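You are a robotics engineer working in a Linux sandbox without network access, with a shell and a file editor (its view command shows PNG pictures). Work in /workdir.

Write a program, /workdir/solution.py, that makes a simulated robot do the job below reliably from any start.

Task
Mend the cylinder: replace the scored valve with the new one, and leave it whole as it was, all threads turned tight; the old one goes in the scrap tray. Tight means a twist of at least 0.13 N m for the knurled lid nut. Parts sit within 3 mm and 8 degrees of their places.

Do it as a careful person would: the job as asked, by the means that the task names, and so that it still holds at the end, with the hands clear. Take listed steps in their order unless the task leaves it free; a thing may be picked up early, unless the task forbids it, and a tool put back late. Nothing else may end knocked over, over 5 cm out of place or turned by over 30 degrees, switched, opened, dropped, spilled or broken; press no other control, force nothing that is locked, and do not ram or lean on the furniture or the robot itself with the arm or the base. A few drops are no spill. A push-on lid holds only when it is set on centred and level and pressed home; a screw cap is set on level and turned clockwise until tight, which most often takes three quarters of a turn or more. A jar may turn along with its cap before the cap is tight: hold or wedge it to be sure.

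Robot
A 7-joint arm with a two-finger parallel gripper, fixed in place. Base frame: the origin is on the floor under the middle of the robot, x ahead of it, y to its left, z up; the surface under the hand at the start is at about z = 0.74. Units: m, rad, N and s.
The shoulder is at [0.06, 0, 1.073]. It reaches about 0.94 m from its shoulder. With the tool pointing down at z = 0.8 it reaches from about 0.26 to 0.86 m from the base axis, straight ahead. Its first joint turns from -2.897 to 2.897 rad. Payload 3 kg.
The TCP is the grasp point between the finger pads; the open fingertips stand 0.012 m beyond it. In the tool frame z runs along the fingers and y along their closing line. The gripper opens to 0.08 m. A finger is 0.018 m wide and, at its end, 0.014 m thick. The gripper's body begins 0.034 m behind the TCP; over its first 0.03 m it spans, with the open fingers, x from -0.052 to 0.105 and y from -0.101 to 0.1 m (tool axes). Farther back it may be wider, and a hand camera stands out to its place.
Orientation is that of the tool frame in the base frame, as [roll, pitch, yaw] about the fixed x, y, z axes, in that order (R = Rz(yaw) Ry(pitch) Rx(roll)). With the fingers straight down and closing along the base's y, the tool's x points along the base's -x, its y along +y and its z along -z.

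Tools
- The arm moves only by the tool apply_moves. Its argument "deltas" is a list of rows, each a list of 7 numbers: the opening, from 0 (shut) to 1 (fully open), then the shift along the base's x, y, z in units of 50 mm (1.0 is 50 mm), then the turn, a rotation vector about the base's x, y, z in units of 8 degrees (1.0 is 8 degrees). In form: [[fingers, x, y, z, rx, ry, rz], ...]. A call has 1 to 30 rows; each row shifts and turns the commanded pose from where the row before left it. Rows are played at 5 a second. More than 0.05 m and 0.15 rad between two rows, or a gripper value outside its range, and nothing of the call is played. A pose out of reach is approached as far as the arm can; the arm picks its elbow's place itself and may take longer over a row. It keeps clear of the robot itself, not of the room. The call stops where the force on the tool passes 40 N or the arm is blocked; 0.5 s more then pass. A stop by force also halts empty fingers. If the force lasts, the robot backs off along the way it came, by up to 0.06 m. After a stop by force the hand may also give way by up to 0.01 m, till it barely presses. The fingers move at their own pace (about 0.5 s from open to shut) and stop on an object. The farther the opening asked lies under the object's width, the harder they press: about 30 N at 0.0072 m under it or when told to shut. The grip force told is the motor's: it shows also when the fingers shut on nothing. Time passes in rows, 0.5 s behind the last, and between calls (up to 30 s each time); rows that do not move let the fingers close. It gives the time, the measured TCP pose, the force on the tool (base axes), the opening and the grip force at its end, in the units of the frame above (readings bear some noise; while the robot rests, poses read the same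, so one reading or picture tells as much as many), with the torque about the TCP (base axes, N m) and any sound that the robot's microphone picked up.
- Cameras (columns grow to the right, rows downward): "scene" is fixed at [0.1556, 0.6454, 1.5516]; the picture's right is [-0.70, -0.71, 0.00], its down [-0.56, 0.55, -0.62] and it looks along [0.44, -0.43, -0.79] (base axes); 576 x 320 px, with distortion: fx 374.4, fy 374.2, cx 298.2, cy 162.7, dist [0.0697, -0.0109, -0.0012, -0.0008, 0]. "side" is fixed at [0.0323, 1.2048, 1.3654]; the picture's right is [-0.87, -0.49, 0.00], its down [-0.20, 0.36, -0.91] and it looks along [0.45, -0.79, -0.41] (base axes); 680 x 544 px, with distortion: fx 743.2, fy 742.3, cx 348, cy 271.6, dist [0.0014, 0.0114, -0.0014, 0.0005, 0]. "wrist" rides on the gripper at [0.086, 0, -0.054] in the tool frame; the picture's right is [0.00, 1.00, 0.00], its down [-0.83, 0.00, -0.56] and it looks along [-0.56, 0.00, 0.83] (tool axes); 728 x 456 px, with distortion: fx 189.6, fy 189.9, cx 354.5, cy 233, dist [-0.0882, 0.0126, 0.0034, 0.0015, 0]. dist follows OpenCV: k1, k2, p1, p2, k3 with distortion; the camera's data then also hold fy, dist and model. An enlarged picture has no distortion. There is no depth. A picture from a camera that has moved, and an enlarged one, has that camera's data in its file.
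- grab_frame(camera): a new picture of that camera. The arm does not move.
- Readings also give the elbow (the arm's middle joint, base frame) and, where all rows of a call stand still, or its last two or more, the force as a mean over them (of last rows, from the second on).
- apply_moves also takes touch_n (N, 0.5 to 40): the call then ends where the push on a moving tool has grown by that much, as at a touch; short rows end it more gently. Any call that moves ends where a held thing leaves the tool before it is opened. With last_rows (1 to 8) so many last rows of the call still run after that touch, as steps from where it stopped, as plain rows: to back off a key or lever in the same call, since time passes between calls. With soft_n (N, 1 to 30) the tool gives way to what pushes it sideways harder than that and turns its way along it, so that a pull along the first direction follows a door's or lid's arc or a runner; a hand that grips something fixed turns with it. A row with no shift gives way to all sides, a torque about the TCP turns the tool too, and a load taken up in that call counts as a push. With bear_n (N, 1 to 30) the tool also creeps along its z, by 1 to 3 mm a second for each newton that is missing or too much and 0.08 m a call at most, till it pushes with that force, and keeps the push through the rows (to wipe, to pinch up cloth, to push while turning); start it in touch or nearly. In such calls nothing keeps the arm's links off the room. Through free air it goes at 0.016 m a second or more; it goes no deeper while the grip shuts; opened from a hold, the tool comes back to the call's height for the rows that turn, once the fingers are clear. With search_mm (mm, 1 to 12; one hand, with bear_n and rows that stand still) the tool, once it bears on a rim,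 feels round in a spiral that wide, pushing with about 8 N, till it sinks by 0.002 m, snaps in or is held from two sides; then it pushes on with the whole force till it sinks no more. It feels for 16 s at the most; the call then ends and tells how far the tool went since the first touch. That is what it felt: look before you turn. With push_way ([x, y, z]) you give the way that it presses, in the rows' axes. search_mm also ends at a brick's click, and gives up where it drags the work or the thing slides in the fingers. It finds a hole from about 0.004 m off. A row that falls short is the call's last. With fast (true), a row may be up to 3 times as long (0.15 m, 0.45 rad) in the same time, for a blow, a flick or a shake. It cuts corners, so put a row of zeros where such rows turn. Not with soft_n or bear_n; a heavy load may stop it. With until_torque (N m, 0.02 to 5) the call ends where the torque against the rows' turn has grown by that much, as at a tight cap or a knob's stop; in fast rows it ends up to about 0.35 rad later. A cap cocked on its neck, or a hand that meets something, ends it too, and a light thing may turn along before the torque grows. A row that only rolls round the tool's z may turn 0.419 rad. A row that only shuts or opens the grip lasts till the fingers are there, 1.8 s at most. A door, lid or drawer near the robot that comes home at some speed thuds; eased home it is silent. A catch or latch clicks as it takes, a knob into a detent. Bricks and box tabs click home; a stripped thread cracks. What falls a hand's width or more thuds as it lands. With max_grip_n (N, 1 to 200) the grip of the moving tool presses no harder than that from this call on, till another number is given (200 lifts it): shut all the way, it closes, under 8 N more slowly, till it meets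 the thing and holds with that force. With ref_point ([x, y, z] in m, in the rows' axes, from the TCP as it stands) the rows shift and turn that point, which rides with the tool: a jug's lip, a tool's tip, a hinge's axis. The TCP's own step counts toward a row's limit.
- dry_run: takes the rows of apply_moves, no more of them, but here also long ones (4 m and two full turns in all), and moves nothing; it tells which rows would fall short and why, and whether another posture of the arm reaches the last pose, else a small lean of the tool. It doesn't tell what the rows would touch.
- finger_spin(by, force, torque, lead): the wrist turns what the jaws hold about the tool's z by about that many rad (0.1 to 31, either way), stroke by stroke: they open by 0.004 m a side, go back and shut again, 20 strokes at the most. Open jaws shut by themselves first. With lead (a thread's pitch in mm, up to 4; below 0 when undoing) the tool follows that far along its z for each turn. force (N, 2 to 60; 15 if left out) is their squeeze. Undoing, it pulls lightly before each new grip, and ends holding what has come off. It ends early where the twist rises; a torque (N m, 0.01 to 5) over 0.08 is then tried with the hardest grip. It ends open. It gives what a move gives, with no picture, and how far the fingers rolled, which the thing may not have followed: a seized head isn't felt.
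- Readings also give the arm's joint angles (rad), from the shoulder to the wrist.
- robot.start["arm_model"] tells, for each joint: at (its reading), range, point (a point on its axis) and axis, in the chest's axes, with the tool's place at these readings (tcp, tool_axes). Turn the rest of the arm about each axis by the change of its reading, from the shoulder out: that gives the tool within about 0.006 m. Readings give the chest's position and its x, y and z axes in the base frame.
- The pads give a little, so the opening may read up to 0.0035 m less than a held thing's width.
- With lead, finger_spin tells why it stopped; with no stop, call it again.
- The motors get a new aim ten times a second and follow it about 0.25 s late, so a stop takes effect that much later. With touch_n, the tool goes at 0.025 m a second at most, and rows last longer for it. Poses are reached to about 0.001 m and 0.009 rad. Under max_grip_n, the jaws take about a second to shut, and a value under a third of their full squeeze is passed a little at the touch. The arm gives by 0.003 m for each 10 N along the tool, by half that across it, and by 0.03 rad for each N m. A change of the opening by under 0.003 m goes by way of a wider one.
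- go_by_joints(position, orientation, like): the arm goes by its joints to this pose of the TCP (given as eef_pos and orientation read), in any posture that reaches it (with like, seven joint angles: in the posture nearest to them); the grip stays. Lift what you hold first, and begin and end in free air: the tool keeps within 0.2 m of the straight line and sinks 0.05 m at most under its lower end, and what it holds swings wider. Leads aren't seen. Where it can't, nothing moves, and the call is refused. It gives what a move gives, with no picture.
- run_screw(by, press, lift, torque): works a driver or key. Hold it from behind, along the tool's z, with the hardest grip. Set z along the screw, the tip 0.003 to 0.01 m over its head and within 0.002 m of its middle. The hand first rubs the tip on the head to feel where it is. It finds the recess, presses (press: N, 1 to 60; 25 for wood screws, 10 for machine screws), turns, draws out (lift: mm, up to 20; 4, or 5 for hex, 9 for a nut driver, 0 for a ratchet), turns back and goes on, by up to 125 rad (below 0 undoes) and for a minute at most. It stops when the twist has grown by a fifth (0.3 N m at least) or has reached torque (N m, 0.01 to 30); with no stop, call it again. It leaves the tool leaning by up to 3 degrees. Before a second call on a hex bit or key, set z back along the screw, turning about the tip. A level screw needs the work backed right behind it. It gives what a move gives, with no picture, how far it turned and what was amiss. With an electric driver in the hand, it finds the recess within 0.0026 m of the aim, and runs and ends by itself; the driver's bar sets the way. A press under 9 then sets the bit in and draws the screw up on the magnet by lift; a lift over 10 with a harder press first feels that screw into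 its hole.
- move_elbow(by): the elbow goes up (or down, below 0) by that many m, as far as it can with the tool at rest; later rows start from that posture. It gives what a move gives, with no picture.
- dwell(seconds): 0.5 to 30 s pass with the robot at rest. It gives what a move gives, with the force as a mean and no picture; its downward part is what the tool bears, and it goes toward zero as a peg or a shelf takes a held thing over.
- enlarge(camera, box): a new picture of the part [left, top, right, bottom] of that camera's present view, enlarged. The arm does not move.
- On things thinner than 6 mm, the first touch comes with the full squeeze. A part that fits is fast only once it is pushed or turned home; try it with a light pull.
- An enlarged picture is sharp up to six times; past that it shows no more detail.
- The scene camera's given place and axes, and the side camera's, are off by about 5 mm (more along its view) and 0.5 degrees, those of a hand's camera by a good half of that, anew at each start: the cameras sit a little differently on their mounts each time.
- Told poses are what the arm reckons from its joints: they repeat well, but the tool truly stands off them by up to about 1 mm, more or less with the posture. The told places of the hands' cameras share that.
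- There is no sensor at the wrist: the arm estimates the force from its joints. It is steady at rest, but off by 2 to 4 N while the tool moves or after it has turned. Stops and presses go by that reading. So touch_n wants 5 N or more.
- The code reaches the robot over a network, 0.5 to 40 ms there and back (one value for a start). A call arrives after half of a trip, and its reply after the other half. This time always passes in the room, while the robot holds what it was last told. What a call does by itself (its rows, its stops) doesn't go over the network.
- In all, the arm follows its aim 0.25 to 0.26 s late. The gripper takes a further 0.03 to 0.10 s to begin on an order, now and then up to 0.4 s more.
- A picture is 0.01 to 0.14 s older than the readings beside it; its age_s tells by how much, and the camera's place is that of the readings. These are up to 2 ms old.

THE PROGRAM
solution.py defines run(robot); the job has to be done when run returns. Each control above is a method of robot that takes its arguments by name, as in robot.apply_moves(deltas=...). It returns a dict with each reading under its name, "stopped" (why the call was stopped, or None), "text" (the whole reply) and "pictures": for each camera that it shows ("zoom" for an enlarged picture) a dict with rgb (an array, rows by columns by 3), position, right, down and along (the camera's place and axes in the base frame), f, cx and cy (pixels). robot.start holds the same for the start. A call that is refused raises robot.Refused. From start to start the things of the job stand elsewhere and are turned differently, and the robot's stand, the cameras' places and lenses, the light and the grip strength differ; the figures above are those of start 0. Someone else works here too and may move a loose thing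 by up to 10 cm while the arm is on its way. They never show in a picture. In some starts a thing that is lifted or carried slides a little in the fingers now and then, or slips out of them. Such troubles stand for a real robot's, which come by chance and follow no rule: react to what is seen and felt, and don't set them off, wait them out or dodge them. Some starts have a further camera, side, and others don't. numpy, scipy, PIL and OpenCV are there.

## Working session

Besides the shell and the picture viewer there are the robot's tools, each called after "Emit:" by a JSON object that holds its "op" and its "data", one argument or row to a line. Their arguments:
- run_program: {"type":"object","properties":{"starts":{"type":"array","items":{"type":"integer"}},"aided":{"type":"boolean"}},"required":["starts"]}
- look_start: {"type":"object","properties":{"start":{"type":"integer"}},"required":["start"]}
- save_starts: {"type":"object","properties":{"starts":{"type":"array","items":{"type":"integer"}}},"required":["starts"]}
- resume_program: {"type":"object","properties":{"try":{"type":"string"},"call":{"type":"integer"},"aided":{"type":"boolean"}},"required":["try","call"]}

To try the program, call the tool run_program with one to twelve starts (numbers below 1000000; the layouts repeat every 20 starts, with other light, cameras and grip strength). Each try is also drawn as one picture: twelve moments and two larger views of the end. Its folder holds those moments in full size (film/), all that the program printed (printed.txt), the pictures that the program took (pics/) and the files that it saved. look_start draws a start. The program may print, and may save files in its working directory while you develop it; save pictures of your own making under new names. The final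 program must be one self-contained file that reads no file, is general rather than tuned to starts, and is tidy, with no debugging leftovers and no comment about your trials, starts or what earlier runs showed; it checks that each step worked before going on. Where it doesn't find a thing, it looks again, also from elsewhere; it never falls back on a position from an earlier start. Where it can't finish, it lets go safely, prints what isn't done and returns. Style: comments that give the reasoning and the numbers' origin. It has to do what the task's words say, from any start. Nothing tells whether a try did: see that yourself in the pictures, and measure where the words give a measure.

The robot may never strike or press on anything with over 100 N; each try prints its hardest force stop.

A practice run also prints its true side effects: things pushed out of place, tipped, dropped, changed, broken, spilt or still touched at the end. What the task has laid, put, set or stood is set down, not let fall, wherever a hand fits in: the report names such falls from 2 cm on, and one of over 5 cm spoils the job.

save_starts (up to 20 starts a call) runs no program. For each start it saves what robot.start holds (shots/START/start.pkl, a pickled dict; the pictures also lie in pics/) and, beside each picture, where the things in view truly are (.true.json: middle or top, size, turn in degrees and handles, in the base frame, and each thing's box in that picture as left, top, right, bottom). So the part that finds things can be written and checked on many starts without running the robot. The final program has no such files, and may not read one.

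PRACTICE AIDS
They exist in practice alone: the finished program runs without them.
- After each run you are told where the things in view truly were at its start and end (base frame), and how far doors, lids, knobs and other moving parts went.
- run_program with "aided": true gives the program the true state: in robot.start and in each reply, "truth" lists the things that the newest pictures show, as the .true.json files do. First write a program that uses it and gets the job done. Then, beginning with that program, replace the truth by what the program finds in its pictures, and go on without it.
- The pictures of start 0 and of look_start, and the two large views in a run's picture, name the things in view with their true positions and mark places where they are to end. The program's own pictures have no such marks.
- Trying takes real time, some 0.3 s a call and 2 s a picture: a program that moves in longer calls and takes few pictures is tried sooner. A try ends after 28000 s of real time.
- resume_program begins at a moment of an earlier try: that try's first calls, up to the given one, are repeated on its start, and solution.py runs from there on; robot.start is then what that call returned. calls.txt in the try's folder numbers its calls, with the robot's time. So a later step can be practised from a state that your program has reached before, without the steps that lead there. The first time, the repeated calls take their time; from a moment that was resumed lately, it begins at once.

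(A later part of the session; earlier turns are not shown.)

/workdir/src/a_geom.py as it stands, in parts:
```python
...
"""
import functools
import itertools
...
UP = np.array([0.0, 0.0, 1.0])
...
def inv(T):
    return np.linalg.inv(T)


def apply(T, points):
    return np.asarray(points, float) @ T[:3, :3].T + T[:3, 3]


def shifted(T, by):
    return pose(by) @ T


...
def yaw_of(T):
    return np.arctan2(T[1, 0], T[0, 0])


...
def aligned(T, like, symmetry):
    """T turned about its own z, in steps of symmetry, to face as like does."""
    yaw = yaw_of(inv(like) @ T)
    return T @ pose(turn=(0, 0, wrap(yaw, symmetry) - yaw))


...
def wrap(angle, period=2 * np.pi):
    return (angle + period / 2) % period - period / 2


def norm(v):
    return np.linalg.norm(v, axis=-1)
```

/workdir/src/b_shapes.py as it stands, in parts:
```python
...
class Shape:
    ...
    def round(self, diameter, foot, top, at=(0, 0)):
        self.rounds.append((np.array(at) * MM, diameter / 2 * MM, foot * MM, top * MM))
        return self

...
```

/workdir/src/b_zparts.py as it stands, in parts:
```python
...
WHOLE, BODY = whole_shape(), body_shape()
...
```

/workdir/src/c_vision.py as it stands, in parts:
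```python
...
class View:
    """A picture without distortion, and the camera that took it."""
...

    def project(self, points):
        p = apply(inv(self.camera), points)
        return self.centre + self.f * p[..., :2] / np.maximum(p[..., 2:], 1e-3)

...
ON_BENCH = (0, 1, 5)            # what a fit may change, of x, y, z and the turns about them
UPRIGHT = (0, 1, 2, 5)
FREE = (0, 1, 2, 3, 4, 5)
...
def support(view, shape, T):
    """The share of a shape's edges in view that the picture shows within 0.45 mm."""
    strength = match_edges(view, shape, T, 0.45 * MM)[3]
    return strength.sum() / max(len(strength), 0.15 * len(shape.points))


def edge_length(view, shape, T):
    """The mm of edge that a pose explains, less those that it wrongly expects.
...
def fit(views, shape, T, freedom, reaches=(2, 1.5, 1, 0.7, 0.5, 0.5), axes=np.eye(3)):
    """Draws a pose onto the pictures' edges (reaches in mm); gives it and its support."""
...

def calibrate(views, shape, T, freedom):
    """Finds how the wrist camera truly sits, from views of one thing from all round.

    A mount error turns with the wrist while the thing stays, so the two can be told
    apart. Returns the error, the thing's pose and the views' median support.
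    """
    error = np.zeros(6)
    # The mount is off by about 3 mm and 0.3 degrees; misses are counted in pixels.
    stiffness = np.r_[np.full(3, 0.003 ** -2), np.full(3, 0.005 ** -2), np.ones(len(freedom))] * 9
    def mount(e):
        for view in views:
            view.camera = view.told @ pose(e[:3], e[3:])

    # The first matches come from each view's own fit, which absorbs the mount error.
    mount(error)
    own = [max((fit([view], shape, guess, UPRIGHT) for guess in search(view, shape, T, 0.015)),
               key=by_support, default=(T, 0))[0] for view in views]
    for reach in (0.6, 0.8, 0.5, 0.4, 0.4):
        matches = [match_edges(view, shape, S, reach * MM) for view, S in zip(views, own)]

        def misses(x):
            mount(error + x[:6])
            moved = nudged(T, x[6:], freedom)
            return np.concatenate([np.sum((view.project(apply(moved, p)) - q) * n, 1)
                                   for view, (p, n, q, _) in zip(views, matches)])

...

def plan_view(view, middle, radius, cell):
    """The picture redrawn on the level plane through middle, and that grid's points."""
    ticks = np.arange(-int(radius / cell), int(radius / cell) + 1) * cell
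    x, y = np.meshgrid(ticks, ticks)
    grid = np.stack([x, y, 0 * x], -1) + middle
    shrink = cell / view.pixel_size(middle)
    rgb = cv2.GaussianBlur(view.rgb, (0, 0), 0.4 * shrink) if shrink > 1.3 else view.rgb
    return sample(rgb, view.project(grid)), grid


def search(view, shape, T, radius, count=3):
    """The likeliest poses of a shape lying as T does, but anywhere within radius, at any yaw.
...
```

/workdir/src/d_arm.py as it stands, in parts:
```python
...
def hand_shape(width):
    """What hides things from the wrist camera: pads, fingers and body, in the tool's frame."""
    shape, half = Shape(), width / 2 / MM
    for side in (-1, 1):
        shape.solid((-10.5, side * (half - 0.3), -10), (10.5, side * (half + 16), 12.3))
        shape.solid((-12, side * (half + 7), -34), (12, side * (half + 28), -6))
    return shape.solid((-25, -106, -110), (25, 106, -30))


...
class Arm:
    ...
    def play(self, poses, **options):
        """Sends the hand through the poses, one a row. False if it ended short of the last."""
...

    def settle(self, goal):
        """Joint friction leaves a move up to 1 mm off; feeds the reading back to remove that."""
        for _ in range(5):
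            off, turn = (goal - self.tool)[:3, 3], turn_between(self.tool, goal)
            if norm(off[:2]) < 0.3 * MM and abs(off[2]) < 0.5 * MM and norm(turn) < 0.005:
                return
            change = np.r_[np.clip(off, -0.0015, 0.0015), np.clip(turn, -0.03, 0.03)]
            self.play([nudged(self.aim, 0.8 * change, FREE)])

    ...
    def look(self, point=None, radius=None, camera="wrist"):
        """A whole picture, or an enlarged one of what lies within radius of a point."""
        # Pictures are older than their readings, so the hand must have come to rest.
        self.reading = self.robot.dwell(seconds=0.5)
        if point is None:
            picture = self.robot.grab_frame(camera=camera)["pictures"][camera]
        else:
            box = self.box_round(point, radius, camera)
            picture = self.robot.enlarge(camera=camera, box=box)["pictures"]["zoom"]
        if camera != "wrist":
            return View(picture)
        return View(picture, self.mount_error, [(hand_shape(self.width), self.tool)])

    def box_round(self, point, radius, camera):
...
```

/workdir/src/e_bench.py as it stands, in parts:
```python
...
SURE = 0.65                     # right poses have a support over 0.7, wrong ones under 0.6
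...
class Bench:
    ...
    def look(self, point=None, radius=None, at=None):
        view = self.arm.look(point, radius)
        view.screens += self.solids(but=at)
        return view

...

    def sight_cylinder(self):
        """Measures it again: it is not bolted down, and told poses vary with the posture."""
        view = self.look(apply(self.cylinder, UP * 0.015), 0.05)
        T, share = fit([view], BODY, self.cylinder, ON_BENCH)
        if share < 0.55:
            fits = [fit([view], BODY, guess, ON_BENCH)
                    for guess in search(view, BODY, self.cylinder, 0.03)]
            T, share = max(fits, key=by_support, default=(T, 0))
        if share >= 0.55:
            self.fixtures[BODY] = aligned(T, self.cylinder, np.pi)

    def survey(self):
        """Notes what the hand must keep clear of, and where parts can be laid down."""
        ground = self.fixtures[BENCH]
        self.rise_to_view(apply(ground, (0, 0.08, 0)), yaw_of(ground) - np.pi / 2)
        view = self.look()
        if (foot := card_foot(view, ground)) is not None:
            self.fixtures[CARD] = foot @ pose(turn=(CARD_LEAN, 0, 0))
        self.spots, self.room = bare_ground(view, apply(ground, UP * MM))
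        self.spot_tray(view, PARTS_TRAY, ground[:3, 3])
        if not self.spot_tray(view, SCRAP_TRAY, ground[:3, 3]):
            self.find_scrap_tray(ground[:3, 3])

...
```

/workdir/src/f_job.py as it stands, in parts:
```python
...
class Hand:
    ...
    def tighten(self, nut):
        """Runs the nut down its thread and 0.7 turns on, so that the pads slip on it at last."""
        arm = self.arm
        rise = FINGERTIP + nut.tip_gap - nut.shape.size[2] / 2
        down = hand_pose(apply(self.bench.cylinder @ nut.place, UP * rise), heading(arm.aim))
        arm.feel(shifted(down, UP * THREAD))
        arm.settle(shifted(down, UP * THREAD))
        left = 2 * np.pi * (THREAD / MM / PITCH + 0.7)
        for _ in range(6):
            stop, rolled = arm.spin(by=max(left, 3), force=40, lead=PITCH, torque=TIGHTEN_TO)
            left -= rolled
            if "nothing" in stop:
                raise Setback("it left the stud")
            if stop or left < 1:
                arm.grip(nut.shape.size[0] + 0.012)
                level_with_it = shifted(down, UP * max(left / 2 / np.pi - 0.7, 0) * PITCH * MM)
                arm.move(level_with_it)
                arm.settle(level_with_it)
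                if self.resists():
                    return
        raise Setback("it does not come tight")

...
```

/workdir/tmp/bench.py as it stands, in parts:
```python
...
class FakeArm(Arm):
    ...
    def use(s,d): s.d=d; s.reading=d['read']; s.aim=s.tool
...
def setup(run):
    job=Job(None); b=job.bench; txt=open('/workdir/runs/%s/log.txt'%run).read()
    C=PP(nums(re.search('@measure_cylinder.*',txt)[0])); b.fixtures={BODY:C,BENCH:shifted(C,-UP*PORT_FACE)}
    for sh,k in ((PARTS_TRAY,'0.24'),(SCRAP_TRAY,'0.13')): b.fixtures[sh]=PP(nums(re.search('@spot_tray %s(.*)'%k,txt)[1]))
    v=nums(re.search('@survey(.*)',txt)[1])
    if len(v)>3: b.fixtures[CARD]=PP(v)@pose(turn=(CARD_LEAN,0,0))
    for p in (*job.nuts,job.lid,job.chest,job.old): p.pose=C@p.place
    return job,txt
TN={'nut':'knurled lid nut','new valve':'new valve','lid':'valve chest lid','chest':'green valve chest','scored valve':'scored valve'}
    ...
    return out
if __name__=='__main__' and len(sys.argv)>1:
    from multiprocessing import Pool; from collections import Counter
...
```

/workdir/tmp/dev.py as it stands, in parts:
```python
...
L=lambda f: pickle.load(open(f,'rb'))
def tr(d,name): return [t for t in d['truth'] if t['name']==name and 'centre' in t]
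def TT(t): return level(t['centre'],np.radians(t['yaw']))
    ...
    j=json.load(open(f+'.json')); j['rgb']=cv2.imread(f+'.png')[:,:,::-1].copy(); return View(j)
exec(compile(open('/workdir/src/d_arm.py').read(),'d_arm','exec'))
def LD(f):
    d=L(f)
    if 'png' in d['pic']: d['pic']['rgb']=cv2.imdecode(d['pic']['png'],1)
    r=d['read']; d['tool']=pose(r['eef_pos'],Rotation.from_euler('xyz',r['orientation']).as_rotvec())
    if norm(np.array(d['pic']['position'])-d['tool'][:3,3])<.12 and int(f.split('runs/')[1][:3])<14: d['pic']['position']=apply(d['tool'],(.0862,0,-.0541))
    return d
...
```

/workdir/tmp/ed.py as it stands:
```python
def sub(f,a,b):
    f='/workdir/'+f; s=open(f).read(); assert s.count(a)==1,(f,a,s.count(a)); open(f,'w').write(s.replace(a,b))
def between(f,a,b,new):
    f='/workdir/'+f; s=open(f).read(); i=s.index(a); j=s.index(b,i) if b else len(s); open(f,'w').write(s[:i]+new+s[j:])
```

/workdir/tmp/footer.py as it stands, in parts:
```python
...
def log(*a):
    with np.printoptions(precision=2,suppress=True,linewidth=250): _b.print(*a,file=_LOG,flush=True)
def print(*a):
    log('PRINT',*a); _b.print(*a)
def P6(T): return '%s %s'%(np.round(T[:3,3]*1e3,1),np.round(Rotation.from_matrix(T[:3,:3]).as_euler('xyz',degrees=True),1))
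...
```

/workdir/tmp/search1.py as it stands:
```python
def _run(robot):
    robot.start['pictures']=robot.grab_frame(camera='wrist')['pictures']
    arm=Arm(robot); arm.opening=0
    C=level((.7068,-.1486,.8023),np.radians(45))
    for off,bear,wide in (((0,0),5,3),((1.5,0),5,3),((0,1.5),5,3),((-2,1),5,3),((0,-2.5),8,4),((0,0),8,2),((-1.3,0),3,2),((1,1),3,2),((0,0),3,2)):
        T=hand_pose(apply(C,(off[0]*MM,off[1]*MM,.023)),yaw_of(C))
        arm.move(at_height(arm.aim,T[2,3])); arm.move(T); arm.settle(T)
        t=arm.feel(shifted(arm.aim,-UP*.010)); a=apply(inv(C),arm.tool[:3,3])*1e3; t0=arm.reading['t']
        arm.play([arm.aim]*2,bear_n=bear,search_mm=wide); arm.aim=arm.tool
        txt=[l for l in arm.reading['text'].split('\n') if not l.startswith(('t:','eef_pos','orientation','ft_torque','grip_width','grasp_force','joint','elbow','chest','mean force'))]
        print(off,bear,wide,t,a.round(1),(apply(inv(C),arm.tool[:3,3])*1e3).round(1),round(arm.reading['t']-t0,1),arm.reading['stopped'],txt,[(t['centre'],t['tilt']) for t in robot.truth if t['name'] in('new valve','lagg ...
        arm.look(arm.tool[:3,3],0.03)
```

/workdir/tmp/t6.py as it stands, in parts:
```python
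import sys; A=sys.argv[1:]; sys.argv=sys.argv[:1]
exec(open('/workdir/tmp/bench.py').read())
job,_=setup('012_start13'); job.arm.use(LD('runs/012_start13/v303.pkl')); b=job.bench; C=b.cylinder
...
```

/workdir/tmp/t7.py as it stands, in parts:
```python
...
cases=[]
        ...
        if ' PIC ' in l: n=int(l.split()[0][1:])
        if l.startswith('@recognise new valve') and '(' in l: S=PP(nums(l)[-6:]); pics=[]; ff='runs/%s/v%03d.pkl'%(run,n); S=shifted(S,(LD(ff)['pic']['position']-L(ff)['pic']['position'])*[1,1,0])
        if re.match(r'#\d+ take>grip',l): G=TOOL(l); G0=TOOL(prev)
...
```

```bash
cd /workdir && cat > tmp/t.py <<'E'
__name__='x'
exec(open('tmp/t7.py').read())
src=open('src/c_vision.py').read(); src=src[src.index('def calibrate'):src.index('def plan_view')]
for run,H0,pics,zt in [cases[5]]+cases[-2:]:
    job,txt=setup(run); C=job.bench.cylinder
    ns=[int(m[1]) for m in re.finditer(r'#(\d+) PIC look_round>measure_cylinder>look',txt)]
    for reaches in ('(0.6, 0.8, 0.5, 0.4, 0.4)','(0.6, 1.2, 1, 0.8, 0.6, 0.5, 0.5)'):
        exec(src.replace('(0.6, 0.8, 0.5, 0.4, 0.4)',reaches))
        ld=lambda n: LD('runs/%s/v%03d.pkl'%(run,n))
        vs_=[VW(ld(n)) for n in ns]
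        E,C2,s=calibrate(vs_,WHOLE,C,ON_BENCH)
        d=ld(pics[-1][0]); d['E']=E; v=VW(d); T,_=fit([v],job.new.shape,d['tool']@pics[-1][1],FREE)
        print(run,P6(E),np.array([support(v,WHOLE,C2) for v in vs_]),'y %.1f'%((inv(d['tool'])@T)[1,3]*1e3))
    print([str(np.round((inv(C2)@fit([v],WHOLE,C2,UPRIGHT)[0])[:3,3]*1e3,1)) for v in vs_])
E
python tmp/t.py; grep -h '@check_hold' runs/013_start9/log.txt | head -16
```

```text
013_start19 [-0.6  2.4 -4. ] [ 0.3 -0.1  0.1] [0.7  0.81 0.88 0.91 0.66 0.78] y 0.2
013_start19 [-0.6  2.3 -4. ] [ 0.3 -0.1  0.1] [0.76 0.83 0.9  0.9  0.66 0.78] y 0.2
['[-0.1 -1.1 -1.3]', '[-0.1 -0.  -0. ]', '[-0.1  0.1  0.3]', '[ 0.1 -0.  -0.1]', '[-0.2 -0.2  0.8]', '[-0.2  0.3  0.4]']
013_start6 [ 1.5 -1.8 -2.6] [ 0.1 -0.1  0.4] [0.82 0.89 0.93 0.93 0.45 0.84] y -0.3
013_start6 [ 1.5 -1.8 -2.6] [ 0.1 -0.1  0.3] [0.82 0.89 0.93 0.93 0.44 0.85] y -0.3
['[ 0.2 -0.4 -0.5]', '[-0.1 -0.1 -0.2]', '[ 0.1  0.1 -0.1]', '[-0.1  0.2 -0.3]', '[ 0.2  0.7 -0.1]', '[-0.3  0.1  0.3]']
013_start9 [-0.5 -0.1  3.8] [ 0.  -0.2  0.1] [0.83 0.86 0.88 0.95 0.75 0.6 ] y 0.9
013_start9 [-0.5 -0.1  3.8] [ 0.  -0.2  0. ] [0.87 0.87 0.88 0.95 0.75 0.65] y 1.0
['[ 0.1 -0.5 -0.8]', '[-0.1 -0.6 -0.8]', '[-0.1  0.1  0.1]', '[ 0.1  0.2 -0.2]', '[-0.  -0.  -0.3]', '[-0.6  0.   0.3]']
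@check_hold nut 0.95 [-1.1 -0.6  6.6] [ 0.  -0.8 -0. ]
@check_hold nut 0.94 [ 0.2 -0.3  7.1] [-0.  -0.6  0.2]
@check_hold lid 0.94 [1.  1.1 8.9] [ 0.7 -0.2  0.5]
@check_hold chest 0.86 [-0.1  1.3  5.8] [ 0.3 -0.3 -0. ]
@check_hold scored valve 0.91 [-1.1  1.1  8.8] [0.3 1.  0.9]
@check_hold scored valve 0.91 [-0.5  1.3  8.3] [1.1 1.3 0.3]
@check_hold new valve 0.96 [0.  1.4 8.8] [-0.1  1.4 -0.1]
@check_hold new valve 0.96 [-2.   1.3  9.1] [-1.   0.1 -1. ]
@check_hold new valve 0.96 [-2.2  1.4  8.7] [-1.4  1.  -0.7]
@check_hold chest 0.93 [0.7 1.5 5.7] [ 0.3 -0.   0.1]
@check_hold chest 0.88 [0.  1.4 5.9] [0.2 0.1 0.1]
@check_hold chest 0.89 [0.2 1.2 5.7] [ 0.2 -0.  -0.1]
@check_hold lid 0.93 [0.8 1.2 8.8] [ 0.5  0.3 -0.1]
@check_hold lid 0.93 [0.9 1.2 8.7] [0.2 0.4 0. ]
@check_hold lid 0.93 [0.4 1.1 8.6] [ 0.2  0.3 -0.1]
@check_hold nut 0.92 [-0.5  1.4  6.2] [0.  0.4 0.2]
```

```bash
cd /workdir && cat > tmp/nuts.py <<'E'
exec(open('/workdir/tmp/bench.py').read().split("if __name__")[0])
rows=[]
for f in sorted(glob.glob('runs/'+sys.argv[1])):
    run=f.split('/')[-1]; txt=open(f+'/log.txt').read(); felt=[]; g=[]; stops=[]
    for l in txt.split('\n'):
        if ' PIC ' in l: n=int(l.split()[0][1:])
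        if 'resists>grip' in l: g.append(float(re.search(r' w \S+ (\S+)',l)[1]))
        if 'tighten>spin' in l: stops.append(re.search(r'rolled: (\S+?)\W*\'',l)[1]+('S' if 'stopped' in l else ''))
        if l.startswith('@resists'): felt.append(l.split()[1])
        if l.startswith('@inspect nut') or 'come tight' in l:
            if 'come tight' in l: n=int(re.search(r'#(\d+) PIC',txt[txt.index(l):])[1])
            d=L(f+'/v%03d.pkl'%n); c=tr(d,'lagged steam cylinder')[0]
            rows.append((max(g),run,[(int(np.degrees(wrap(np.radians(c['yaw']-t['yaw'])))),t['centre'][2]) for t in tr(d,TN['nut']) if t['centre'][2]>.8],felt,stops)); felt=[]; g=[]; stops=[]
for r in sorted(rows): print(*r)
print(tr(d,TN['nut'])[0])
E
python tmp/nuts.py '013_*'; grep -h 'tighten>spin' runs/013_start6/log.txt | cut -c1-420 | head -5
```

```text
25.4 013_start6 [(24, 0.834)] ['1', '4'] ['19.373', '10.158', '3.002']
25.6 013_start6 [(24, 0.834), (33, 0.834)] ['2', '1', '1', '2', '1'] ['19.199', '10.332', '3.002', '3.002', '3.002', '3.002']
27.2 013_start9 [(17, 0.834)] ['3'] ['19.024', '10.507']
27.3 013_start9 [(17, 0.834), (24, 0.834)] ['2', '3'] ['19.024', '10.507', '3.002']
30.3 013_start0 [(26, 0.834)] ['3'] ['19.024', '10.507']
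30.3 013_start0 [(27, 0.834), (8, 0.834)] ['4'] ['18.85', '7.871S']
31.1 013_start18 [(26, 0.834), (29, 0.834)] ['4'] ['18.85', '10.681']
31.2 013_start18 [(26, 0.834)] ['4'] ['19.024', '10.507']
31.3 013_start3 [(127, 0.834), (27, 0.834)] ['2', '3'] ['18.85', '10.681', '3.002']
31.4 013_start3 [(36, 0.834)] ['3'] ['19.024', '10.507']
31.5 013_start3 [(127, 0.834)] ['3'] ['19.024', '10.507']
33.2 013_start10 [(26, 0.834)] ['4'] ['18.85', '10.681']
33.3 013_start10 [(26, 0.834), (26, 0.834)] ['3'] ['18.85', '10.681']
33.3 013_start10 [(26, 0.834), (77, 0.834)] ['4'] ['18.85', '10.681']
37.3 013_start2 [(24, 0.834)] ['3'] ['18.85', '10.681']
37.3 013_start2 [(24, 0.834), (34, 0.834)] ['3'] ['18.675', '10.856']
38.1 013_start1 [(40, 0.834)] ['4'] ['18.85', '6.789S']
38.3 013_start4 [(22, 0.834)] ['3'] ['18.85', '9.442S']
38.5 013_start1 [(40, 0.834), (22, 0.834)] ['4'] ['18.675', '6.789S']
38.5 013_start4 [(22, 0.834), (18, 0.834)] ['4'] ['18.675', '6.789S']
41.5 013_start13 [(18, 0.834)] ['4'] ['19.199', '10.332']
41.5 013_start13 [(18, 0.834), (34, 0.834)] ['4'] ['19.024', '10.507']
42.5 013_start19 [(166, 0.835), (24, 0.834)] ['4'] ['18.85', '10.681']
42.6 013_start19 [(126, 0.834)] ['4'] ['19.024', '10.507']
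42.7 013_start19 [(-90, 0.835)] ['3'] ['19.024', '10.507']
{'name': 'knurled lid nut', 'centre': [0.666, 0.267, 0.834], 'size': [0.019, 0.019, 0.013], 'yaw': -106.0, 'tilt': 0, 'foot_top_z': [0.828, 0.841]}
#412 screw_on>tighten>spin {'by': 29.530970943744055, 'force': 40, 'lead': 1.0, 'torque': 0.3} t 782.7 [ 591.4 -285.8  845. ] [-3.136, -0.007, 0.261] F [1.0, -3.3, 3.9] Tz -0.58 w 0.0288 0.0 q7 2.059 ['fingers rolled: 19.373', 'strokes: 7']
#413 screw_on>tighten>spin {'by': 10.157970943744054, 'force': 40, 'lead': 1.0, 'torque': 0.3} t 830.6 [ 591.1 -285.9  844.5] [3.126, -0.007, 2.665] F [-0.5, 0.0, 2.0] Tz -0.31 w 0.0288 0.1 q7 -0.122 ['fingers rolled: 10.158', 'strokes: 5']
#437 screw_on>tighten>spin {'by': 3, 'force': 40, 'lead': 1.0, 'torque': 0.3} t 865.8 [ 592.1 -285.9  842. ] [-3.135, -0.002, 0.944] F [1.1, -0.4, 4.1] Tz -0.42 w 0.0288 0.0 q7 1.44 ['fingers rolled: 3.002', 'strokes: 2']
#503 screw_on>tighten>spin {'by': 29.530970943744055, 'force': 40, 'lead': 1.0, 'torque': 0.3} t 994.6 [ 610.7 -223.3  844.3] [-3.131, -0.001, 0.419] F [2.1, -5.2, 4.7] Tz -0.33 w 0.0288 0.0 q7 2.023 ['fingers rolled: 19.199', 'strokes: 7']
#504 screw_on>tighten>spin {'by': 10.331970943744054, 'force': 40, 'lead': 1.0, 'torque': 0.3} t 1042.3 [ 611.2 -222.1  844. ] [-3.141, -0.01, 2.655] F [0.7, -1.2, 1.8] Tz 0.01 w 0.0288 0.0 q7 0.021 ['fingers rolled: 10.332', 'strokes: 5']
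```

```bash
cd /workdir && for f in $(grep -l '@T1' runs/*/log.txt); do echo $f $(grep -o ' w 0.01[0-9]* [0-9.]*' $f | sort -k3 -n | tail -1); grep -h '@T1' $f | sed 's/@T1//;s/True, //' | paste - - ; done | head -60
```

```text
runs/012_start1/log.txt w 0.0175 38.6
 0 [0.12, 0.13, 0.12] (0.4, 0.15) [0.17, 0.18, 0.17] [0.18, 0.15, 0.11]	 1 [0.1, 0.06, 0.02] (0.39, 0.19) [0.15, 0.08, 0.09] [0.16, 0.07, 0.0]
 0 [0.03, 0.06, 0.09] (0.4, 0.21) [0.24, 0.26, 0.21] [0.23, 0.22, 0.17]	 1 [0.13, 0.12, 0.03] (0.39, 0.04) [0.12, 0.13, 0.1] [0.15, 0.13, 0.09]
runs/012_start12/log.txt w 0.0176 41.5
 0 [-0.03, -0.03, -0.08] (0.4, -0.08) [-0.09, -0.1, -0.09] [-0.04, -0.05, -0.04]	 1 [-0.09, 0.04, -0.02] (0.39, 0.35) [0.06, 0.1, -0.02] [-0.06, -0.1, -0.04]
 0 [-0.15, -0.13, -0.13] (0.39, -0.07) [-0.02, -0.02, -0.05] [-0.08, -0.07, -0.11]	 1 [0.11, 0.0, -0.03] (0.39, 0.02) [0.08, 0.08, 0.16] [-0.02, -0.02, -0.02]
runs/012_start13/log.txt w 0.0175 41.7
 0 [-0.04, -0.05, -0.04] (0.4, 0.01) [0.04, 0.06, 0.09] [0.08, 0.1, 0.07]	 1 [-0.01, -0.04, -0.03] (0.4, 0.23) [0.05, -0.12, -0.08] [-0.13, -0.11, -0.13]
 0 [-0.01, -0.03, -0.02] (0.4, -0.03) [-0.09, -0.1, -0.11] [-0.12, -0.15, -0.15]	 1 [-0.06, -0.05, 0.1] (0.39, 0.16) [0.12, 0.05, 0.01] [0.02, 0.02, 0.01]
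runs/012_start16/log.txt w 0.0177 35.5
 0 [0.05, 0.05, 0.04] (0.4, -0.01) [-0.11, -0.11, -0.1] [-0.16, -0.15, -0.14]	 1 [-0.11, -0.14, -0.07] (0.4, 0.14) [0.14, 0.1, 0.12] [0.02, 0.01, 0.02]
 0 [0.03, 0.01, 0.03] (0.4, -0.03) [-0.02, -0.02, -0.03] [-0.03, -0.03, -0.04]	 1 [-0.05, -0.04, -0.13] (0.4, 0.27) [0.14, 0.06, 0.09] [0.06, 0.07, 0.02]
runs/012_start18/log.txt w 0.0176 31.7
 0 [-0.2, -0.19, -0.19] (0.4, -0.06) [-0.13, -0.13, -0.16] [-0.19, -0.21, -0.2]	 1 [-0.18, -0.2, -0.31] (0.39, -0.09) [-0.09, -0.17, -0.24] [-0.24, -0.22, -0.25]
 0 [-0.13, -0.11, -0.05] (0.4, -0.1) [-0.14, -0.13, -0.14] [-0.14, -0.15, -0.17]	 1 [-0.06, -0.08, -0.11] (0.4, 0.19) [0.06, 0.04, -0.1] [-0.09, -0.13, -0.15]
runs/012_start19/log.txt w 0.0176 42.8
 0 [0.06, 0.05, 0.03] (0.4, -0.09) [-0.1, -0.09, -0.11] [-0.13, -0.14, -0.16]	 1 [-0.08, -0.06, -0.09] (0.39, 0.08) [-0.08, -0.09, -0.09] [-0.05, -0.06, -0.05]
 0 [0.09, 0.07, 0.07] (0.4, 0.02) [-0.04, -0.04, -0.03] [0.0, -0.02, 0.0]	 1 [0.03, 0.01, 0.03] (0.4, 0.18) [-0.01, 0.02, -0.09] [-0.06, -0.03, -0.04]
runs/012_start2/log.txt w 0.0177 37.8
 0 [0.13, 0.13, 0.13] (0.4, 0.24) [0.25, 0.25, 0.25] [0.21, 0.2, 0.21]	 1 [0.06, 0.03, 0.02] (0.4, 0.21) [0.14, 0.23, 0.15] [0.16, 0.15, 0.15]
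 0 [0.19, 0.18, 0.19] (0.4, 0.15) [0.17, 0.17, 0.15] [0.18, 0.18, 0.17]	 1 [0.26, 0.2, 0.21] (0.39, 0.18) [0.17, 0.13, 0.13] [0.15, 0.14, 0.14]
runs/012_start4/log.txt w 0.0175 38.6
 0 [-0.36, -0.36, -0.38] (0.39, -0.13) [-0.21, -0.2, -0.21] [-0.21, -0.2, -0.19]	 1 [-0.15, -0.12, -0.14] (0.39, 0.01) [-0.05, -0.09, -0.04] [-0.14, -0.15, -0.17]
 0 [-0.14, -0.16, -0.17] (0.39, -0.28) [-0.31, -0.32, -0.32] [-0.32, -0.32, -0.32]	 1 [-0.09, -0.16, -0.19] (0.39, -0.34) [-0.45, -0.4, -0.43] [-0.45, -0.46, -0.45]
runs/012_start5/log.txt w 0.0178 27.5
 0 [0.06, 0.06, 0.07] (0.4, 0.09) [0.06, 0.07, 0.07] [0.05, 0.02, 0.03]	 1 [0.12, 0.11, 0.1] (0.39, 0.2) [0.08, 0.07, 0.13] [0.13, 0.13, 0.13]
 0 [0.16, 0.12, 0.15] (0.4, 0.1) [0.13, 0.13, 0.13] [0.15, 0.11, 0.11]	 1 [0.11, 0.09, 0.07] (0.39, 0.27) [0.19, 0.12, 0.24] [0.15, 0.15, 0.13]
runs/012_start6/log.txt w 0.018 25.8
 0 [0.08, 0.07, 0.06] (0.4, -0.22) [-0.2, -0.21, -0.19] [-0.19, -0.2, -0.23]	 1 [-0.24, -0.2, -0.19] (0.39, -0.09) [-0.06, -0.06, -0.14] [-0.17, -0.16, -0.15]
 0 [0.1, 0.1, 0.09] (0.4, -0.09) [-0.12, -0.13, -0.11] [-0.11, -0.11, -0.11]	 1 [-0.06, -0.07, -0.02] (0.39, -0.07) [-0.12, -0.13, -0.15] [-0.16, -0.16, -0.16]
runs/012_start8/log.txt w 0.0174 43.9
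 0 [-0.15, -0.12, -0.13] (0.4, -0.11) [-0.12, -0.13, -0.12] [-0.11, -0.14, -0.16]	 1 [-0.25, -0.2, -0.18] (0.4, -0.25) [-0.23, -0.27, -0.28] [-0.29, -0.3, -0.3]
 0 [-0.13, -0.13, -0.14] (0.4, -0.12) [-0.14, -0.1, -0.12] [-0.12, -0.13, -0.12]	 1 [-0.15, -0.21, -0.09] (0.39, 0.02) [-0.1, -0.14, -0.08] [-0.12, -0.1, -0.1]
runs/012_start9/log.txt w 0.0179 27.9
 0 [-0.1, -0.1, -0.11] (0.4, -0.13) [-0.13, -0.13, -0.11] [-0.11, -0.13, -0.12]	 1 [-0.07, -0.06, -0.14] (0.4, -0.15) [-0.19, -0.07, -0.11] [-0.18, -0.19, -0.17]
 0 [-0.16, -0.18, -0.22] (0.4, -0.19) [-0.15, -0.17, -0.15] [-0.18, -0.16, -0.12]	 1 [-0.09, -0.08, -0.13] (0.39, -0.02) [-0.09, -0.11, -0.13] [-0.23, -0.23, -0.23]
```

```bash
cd /workdir && grep -h "until_torque" runs/013_start6/log.txt | cut -c1-330 | sed 's/screw_on>tighten>//;s/F \[.*\] Tz/Tz/' | head -12; grep -h 'tighten>spin.*stopped' runs/013_start1/log.txt | cut -c150-600; grep -h "unscrew>spin" runs/013_start6/log.txt | cut -c150-400
```

```text
#422 resists {'until_torque': 0.15} t 841.0 [ 590.5 -286.3  842. ] [3.14, 0.002, -2.54] Tz -0.01 w 0.0177 25.4 q7 -1.082 
#426 resists {'until_torque': 0.15} t 844.9 [ 590.9 -286.1  842. ] [3.141, 0.004, -2.435] Tz -0.02 w 0.0177 25.4 q7 -1.175 ['stopped in row 3: the torque grew by the amount asked; the commanded pose is now the measured one']
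#430 resists {'until_torque': 0.15} t 849.2 [ 590.7 -286.2  842.2] [3.135, -0.004, -2.529] Tz 0.04 w 0.0177 25.2 q7 -1.087 
#434 resists {'until_torque': 0.15} t 854.0 [ 590.9 -286.   842.2] [3.134, -0.002, -2.527] Tz 0.08 w 0.0177 24.6 q7 -1.089 
#445 resists {'until_torque': 0.15} t 876.5 [ 590.8 -286.4  842.6] [-3.14, 0.002, -2.375] Tz -0.02 w 0.018 25.2 q7 -1.225 ['stopped in row 3: the torque grew by the amount asked; the commanded pose is now the measured one']
#449 resists {'until_torque': 0.15} t 880.1 [ 590.1 -286.6  844. ] [3.142, 0.003, -2.422] Tz -0.07 w 0.018 25.1 q7 -1.187 ['stopped in row 3: the torque grew by the amount asked; the commanded pose is now the measured one']
#453 resists {'until_torque': 0.15} t 883.9 [ 590.3 -286.4  844. ] [3.141, 0.003, -2.404] Tz -0.08 w 0.018 24.8 q7 -1.203 ['stopped in row 3: the torque grew by the amount asked; the commanded pose is now the measured one']
#457 resists {'until_torque': 0.15} t 887.3 [ 590.1 -286.6  844.1] [3.141, 0.003, -2.384] Tz -0.14 w 0.018 25.2 q7 -1.222 ['stopped in row 3: the torque grew by the amount asked; the commanded pose is now the measured one']
#513 resists {'until_torque': 0.15} t 1052.3 [ 609.7 -223.5  842.8] [3.14, 0.0, -2.555] Tz 0.01 w 0.0177 25.5 q7 -0.951 
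#517 resists {'until_torque': 0.15} t 1055.9 [ 609.7 -223.9  842.7] [3.138, -0.002, -2.393] Tz 0.02 w 0.018 25.4 q7 -1.098 ['stopped in row 3: the torque grew by the amount asked; the commanded pose is now the measured one']
#521 resists {'until_torque': 0.15} t 1060.1 [ 610.1 -223.3  842.3] [-3.142, 0.005, -2.555] Tz 0.04 w 0.0177 24.5 q7 -0.953 
#525 resists {'until_torque': 0.15} t 1063.9 [ 609.8 -223.5  842.3] [-3.142, 0.004, -2.424] Tz -0.13 w 0.018 24.9 q7 -1.073 ['stopped in row 3: the torque grew by the amount asked; the commanded pose is now the measured one']
-0.4, -0.7, -0.7] Tz 0.06 w 0.0287 0.0 q7 -0.159 ['fingers rolled: 6.789', 'strokes: 5', 'stopped: the twist at the wrist rose to the torque asked for']
0.3, -1.0, 0.2] Tz -0.09 w 0.0287 0.1 q7 -0.164 ['fingers rolled: 6.789', 'strokes: 5', 'stopped: the twist at the wrist rose to the torque asked for']
 Tz 0.17 w 0.0288 0.0 q7 -3.468 ['fingers rolled: -15.184', 'strokes: 6']
 Tz 0.15 w 0.018 25.5 q7 -3.564 ['fingers rolled: -12.566', 'strokes: 5', 'stopped: it has come off its thread and is still held']
 Tz -0.09 w 0.0288 0.1 q7 -3.587 ['fingers rolled: -15.359', 'strokes: 6']
Tz -0.02 w 0.018 24.8 q7 -3.587 ['fingers rolled: -12.566', 'strokes: 5', 'stopped: it has come off its thread and is still held']
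Tz 0.2 w 0.0288 0.0 q7 -3.623 ['fingers rolled: -15.359', 'strokes: 6']
3] Tz 0.21 w 0.0288 0.1 q7 -3.636 ['fingers rolled: -15.708', 'strokes: 6']
 Tz 0.26 w 0.018 25.1 q7 -3.58 ['fingers rolled: -6.283', 'strokes: 3', 'stopped: it has come off its thread and is still held']
```

```bash
cd /workdir && cp -r src src_v2 && cat > tmp/t.py <<'E'
exec(open('tmp/ed.py').read())
# ---- arm
sub('src/d_arm.py','''        return View(picture, self.mount_error, [(hand_shape(self.width), self.tool)])
''','''        # The camera's told place is up to 1 mm at odds with the TCP's, which moves count from.
        picture = {**picture, "position": (self.tool @ self.mount)[:3, 3]}
        return View(picture, self.mount_error, [(hand_shape(self.width), self.tool)])
''')
sub('src/d_arm.py','''    def settle(self, goal):''','''    def feel_round(self):
        """Bears lightly and feels round; True once the held part is in a recess or on a pin."""
        self.play([self.aim] * 2, bear_n=4, search_mm=3)
        self.aim = self.tool
        return "held from two sides" in self.reading["text"]

    def settle(self, goal):''')
sub('src/d_arm.py',"side * (half - 0.3), -10)","side * (half + 0.7), -10)")
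# ---- bench
between('src/e_bench.py','    def sight_cylinder','    def survey','''    def mounted(self):
        """The parts that are on the cylinder, the uppermost first."""
        return [part for part in self.parts if part.pose is not None
                and norm((part.pose - self.cylinder @ part.place)[:3, 3]) < 0.006]

    def cover(self):
        """The lid or the chest, whichever lies uppermost on the cylinder; else None."""
        return next((part for part in self.mounted() if not part.is_small), None)

    def cylinder_in(self, view, cover, radius=0.03):
        """The cylinder's pose as a view shows it, or None. Under a cover, little of it shows."""
        shape, place = (cover.shape, cover.place) if cover else (BODY, np.eye(4))
        open_view, expected = view.without(cover and shape), self.cylinder @ place
        guesses = [expected, *search(open_view, shape, expected, radius)]
        T, share = max((fit([open_view], shape, guess, ON_BENCH) for guess in guesses),
                       key=lambda found: edge_length(open_view, shape, found[0]))
        if share < 0.6:
            return None
        C = aligned(T, expected, np.pi) @ inv(place)
        # A cover has 0.5 mm of play on the studs, so they have the last word where they show.
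        T, share = fit([view], BODY, C, ON_BENCH, (1, 0.7, 0.5))
        return T if share > SURE and abs(apply(T - C, BODY.points)).max() < 0.0015 else C

    def sight_cylinder(self, cover, radius=0.03):
        """Measures it again: it is not bolted down, and told poses vary with the posture."""
        view = self.look(apply(self.cylinder, UP * 0.015), 0.02 + radius)
        C = self.cylinder_in(view, cover, radius)
        if C is not None:
            for part in self.mounted():
                part.pose = C @ inv(self.cylinder) @ part.pose
            self.fixtures[BODY] = C
        return C is not None

''')
sub('src/c_vision.py','''    def project(self, points):''','''    def without(self, shape):
        """The same view, in which that shape hides nothing."""
        view = copy.copy(self)
        view.screens = [screen for screen in self.screens if screen[0] is not shape]
        return view

    def project(self, points):''')
sub('src/a_geom.py','import functools','import copy\nimport functools')
E
python tmp/t.py
cat > tmp/t8.py <<'E'
exec(open('tmp/bench.py').read().split("if __name__")[0])
def state(job,d,C0,c0,mem):
    for t in d['truth']:
        if 'centre' in t and 'yaw' in t and t['name']!=TN['nut']: mem[t['name']]=t
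    C=job.bench.cylinder
    for p in (job.lid,job.chest,job.old,job.new):
        t=mem.get(TN[p.name])
        if t is None: continue
        T=shifted(TT(t),UP*(C[2,3]-.802)); p.pose=C@p.place if norm((T-C@p.place)[:3,3])<.009 else T
    ts=tr(d,TN['nut'])
    for p in job.nuts:
        t=min(ts,key=lambda t:norm((TT(t)-C@p.place)[:2,3]),default=None)
        p.pose=None if t is None or norm((TT(t)-C@p.place)[:2,3])>.012 else TT(t)
def one(run):
    job,txt=setup(run); b=job.bench; C0=b.cylinder; mem={}; c0=None; out=[]; k=0
    for m in re.finditer(r'#(\d+) PIC (\S*)\n(?:.*TRUE.*\n)*(@\w+ [a-z ]*)?',txt):
        d=L('runs/%s/v%03d.pkl'%(run,int(m[1]))); state(job,d,C0,c0,mem)
        c=mem.get('lagged steam cylinder')
        if c is None: continue
        c0=c0 or c
        if not re.search('sight_cyl|inspect|straddle',m[2]) or norm(np.array(d['read']['eef_pos'][:2])-C0[:2,3])>.05: continue
        k+=1
        if k>34: break
        d=LD('runs/%s/v%03d.pkl'%(run,int(m[1]))); job.arm.use(d); cover=b.cover(); t0=time.time()
        ok=b.sight_cylinder(cover)
        err=(b.cylinder-C0)[:2,3]-(np.array(c['centre'])-c0['centre'])[:2]
        out.append((re.search('sight_cyl|inspect|straddle',m[2])[0],cover and cover.name,ok,norm(err)*1e3,abs(np.degrees(yaw_of(b.cylinder)-yaw_of(C0))-(c['yaw']-c0['yaw'])),time.time()-t0,run,m[1]))
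    return out
if __name__=='__main__':
    from multiprocessing import Pool
    cv2.setNumThreads(1)
    R=sum(Pool(2).map(one,[f.split('/')[-1] for f in sorted(glob.glob('runs/'+sys.argv[1]))]),[])
    for key in sorted({r[:2] for r in R},key=str):
        v=np.array([r[2:6] for r in R if r[:2]==key],float); print(key,len(v),'ok',int(v[:,0].sum()),'err',np.percentile(v[:,1],[50,90,100]),'yaw',v[:,2].max().round(1),'t',v[:,3].max().round(1),[(r[6][9:],r[7]) for r in R if r[:2]==key and (not r[2] or r[3]>2)][:6])
E
python tmp/t8.py '013_*'
```

```text
('inspect', 'chest') 22 ok 22 err [0.78 1.44 1.92] yaw 0.6 t 0.1 []
('inspect', 'lid') 66 ok 66 err [0.97 1.45 1.78] yaw 1.5 t 0.2 []
('inspect', None) 30 ok 30 err [0.69 1.13 1.35] yaw 0.3 t 0.2 []
('sight_cyl', 'chest') 11 ok 11 err [1.02 1.37 1.5 ] yaw 1.2 t 0.2 []
('sight_cyl', 'lid') 32 ok 32 err [1.06 1.49 1.74] yaw 2.0 t 0.2 []
('sight_cyl', None) 26 ok 26 err [0.64 1.11 1.6 ] yaw 0.4 t 0.2 []
('straddle', 'chest') 12 ok 12 err [0.74 1.33 1.48] yaw 0.5 t 0.1 []
('straddle', 'lid') 41 ok 41 err [0.78 1.02 1.69] yaw 1.3 t 0.2 []
('straddle', None) 16 ok 16 err [0.63 1.15 1.23] yaw 0.2 t 0.2 []
```

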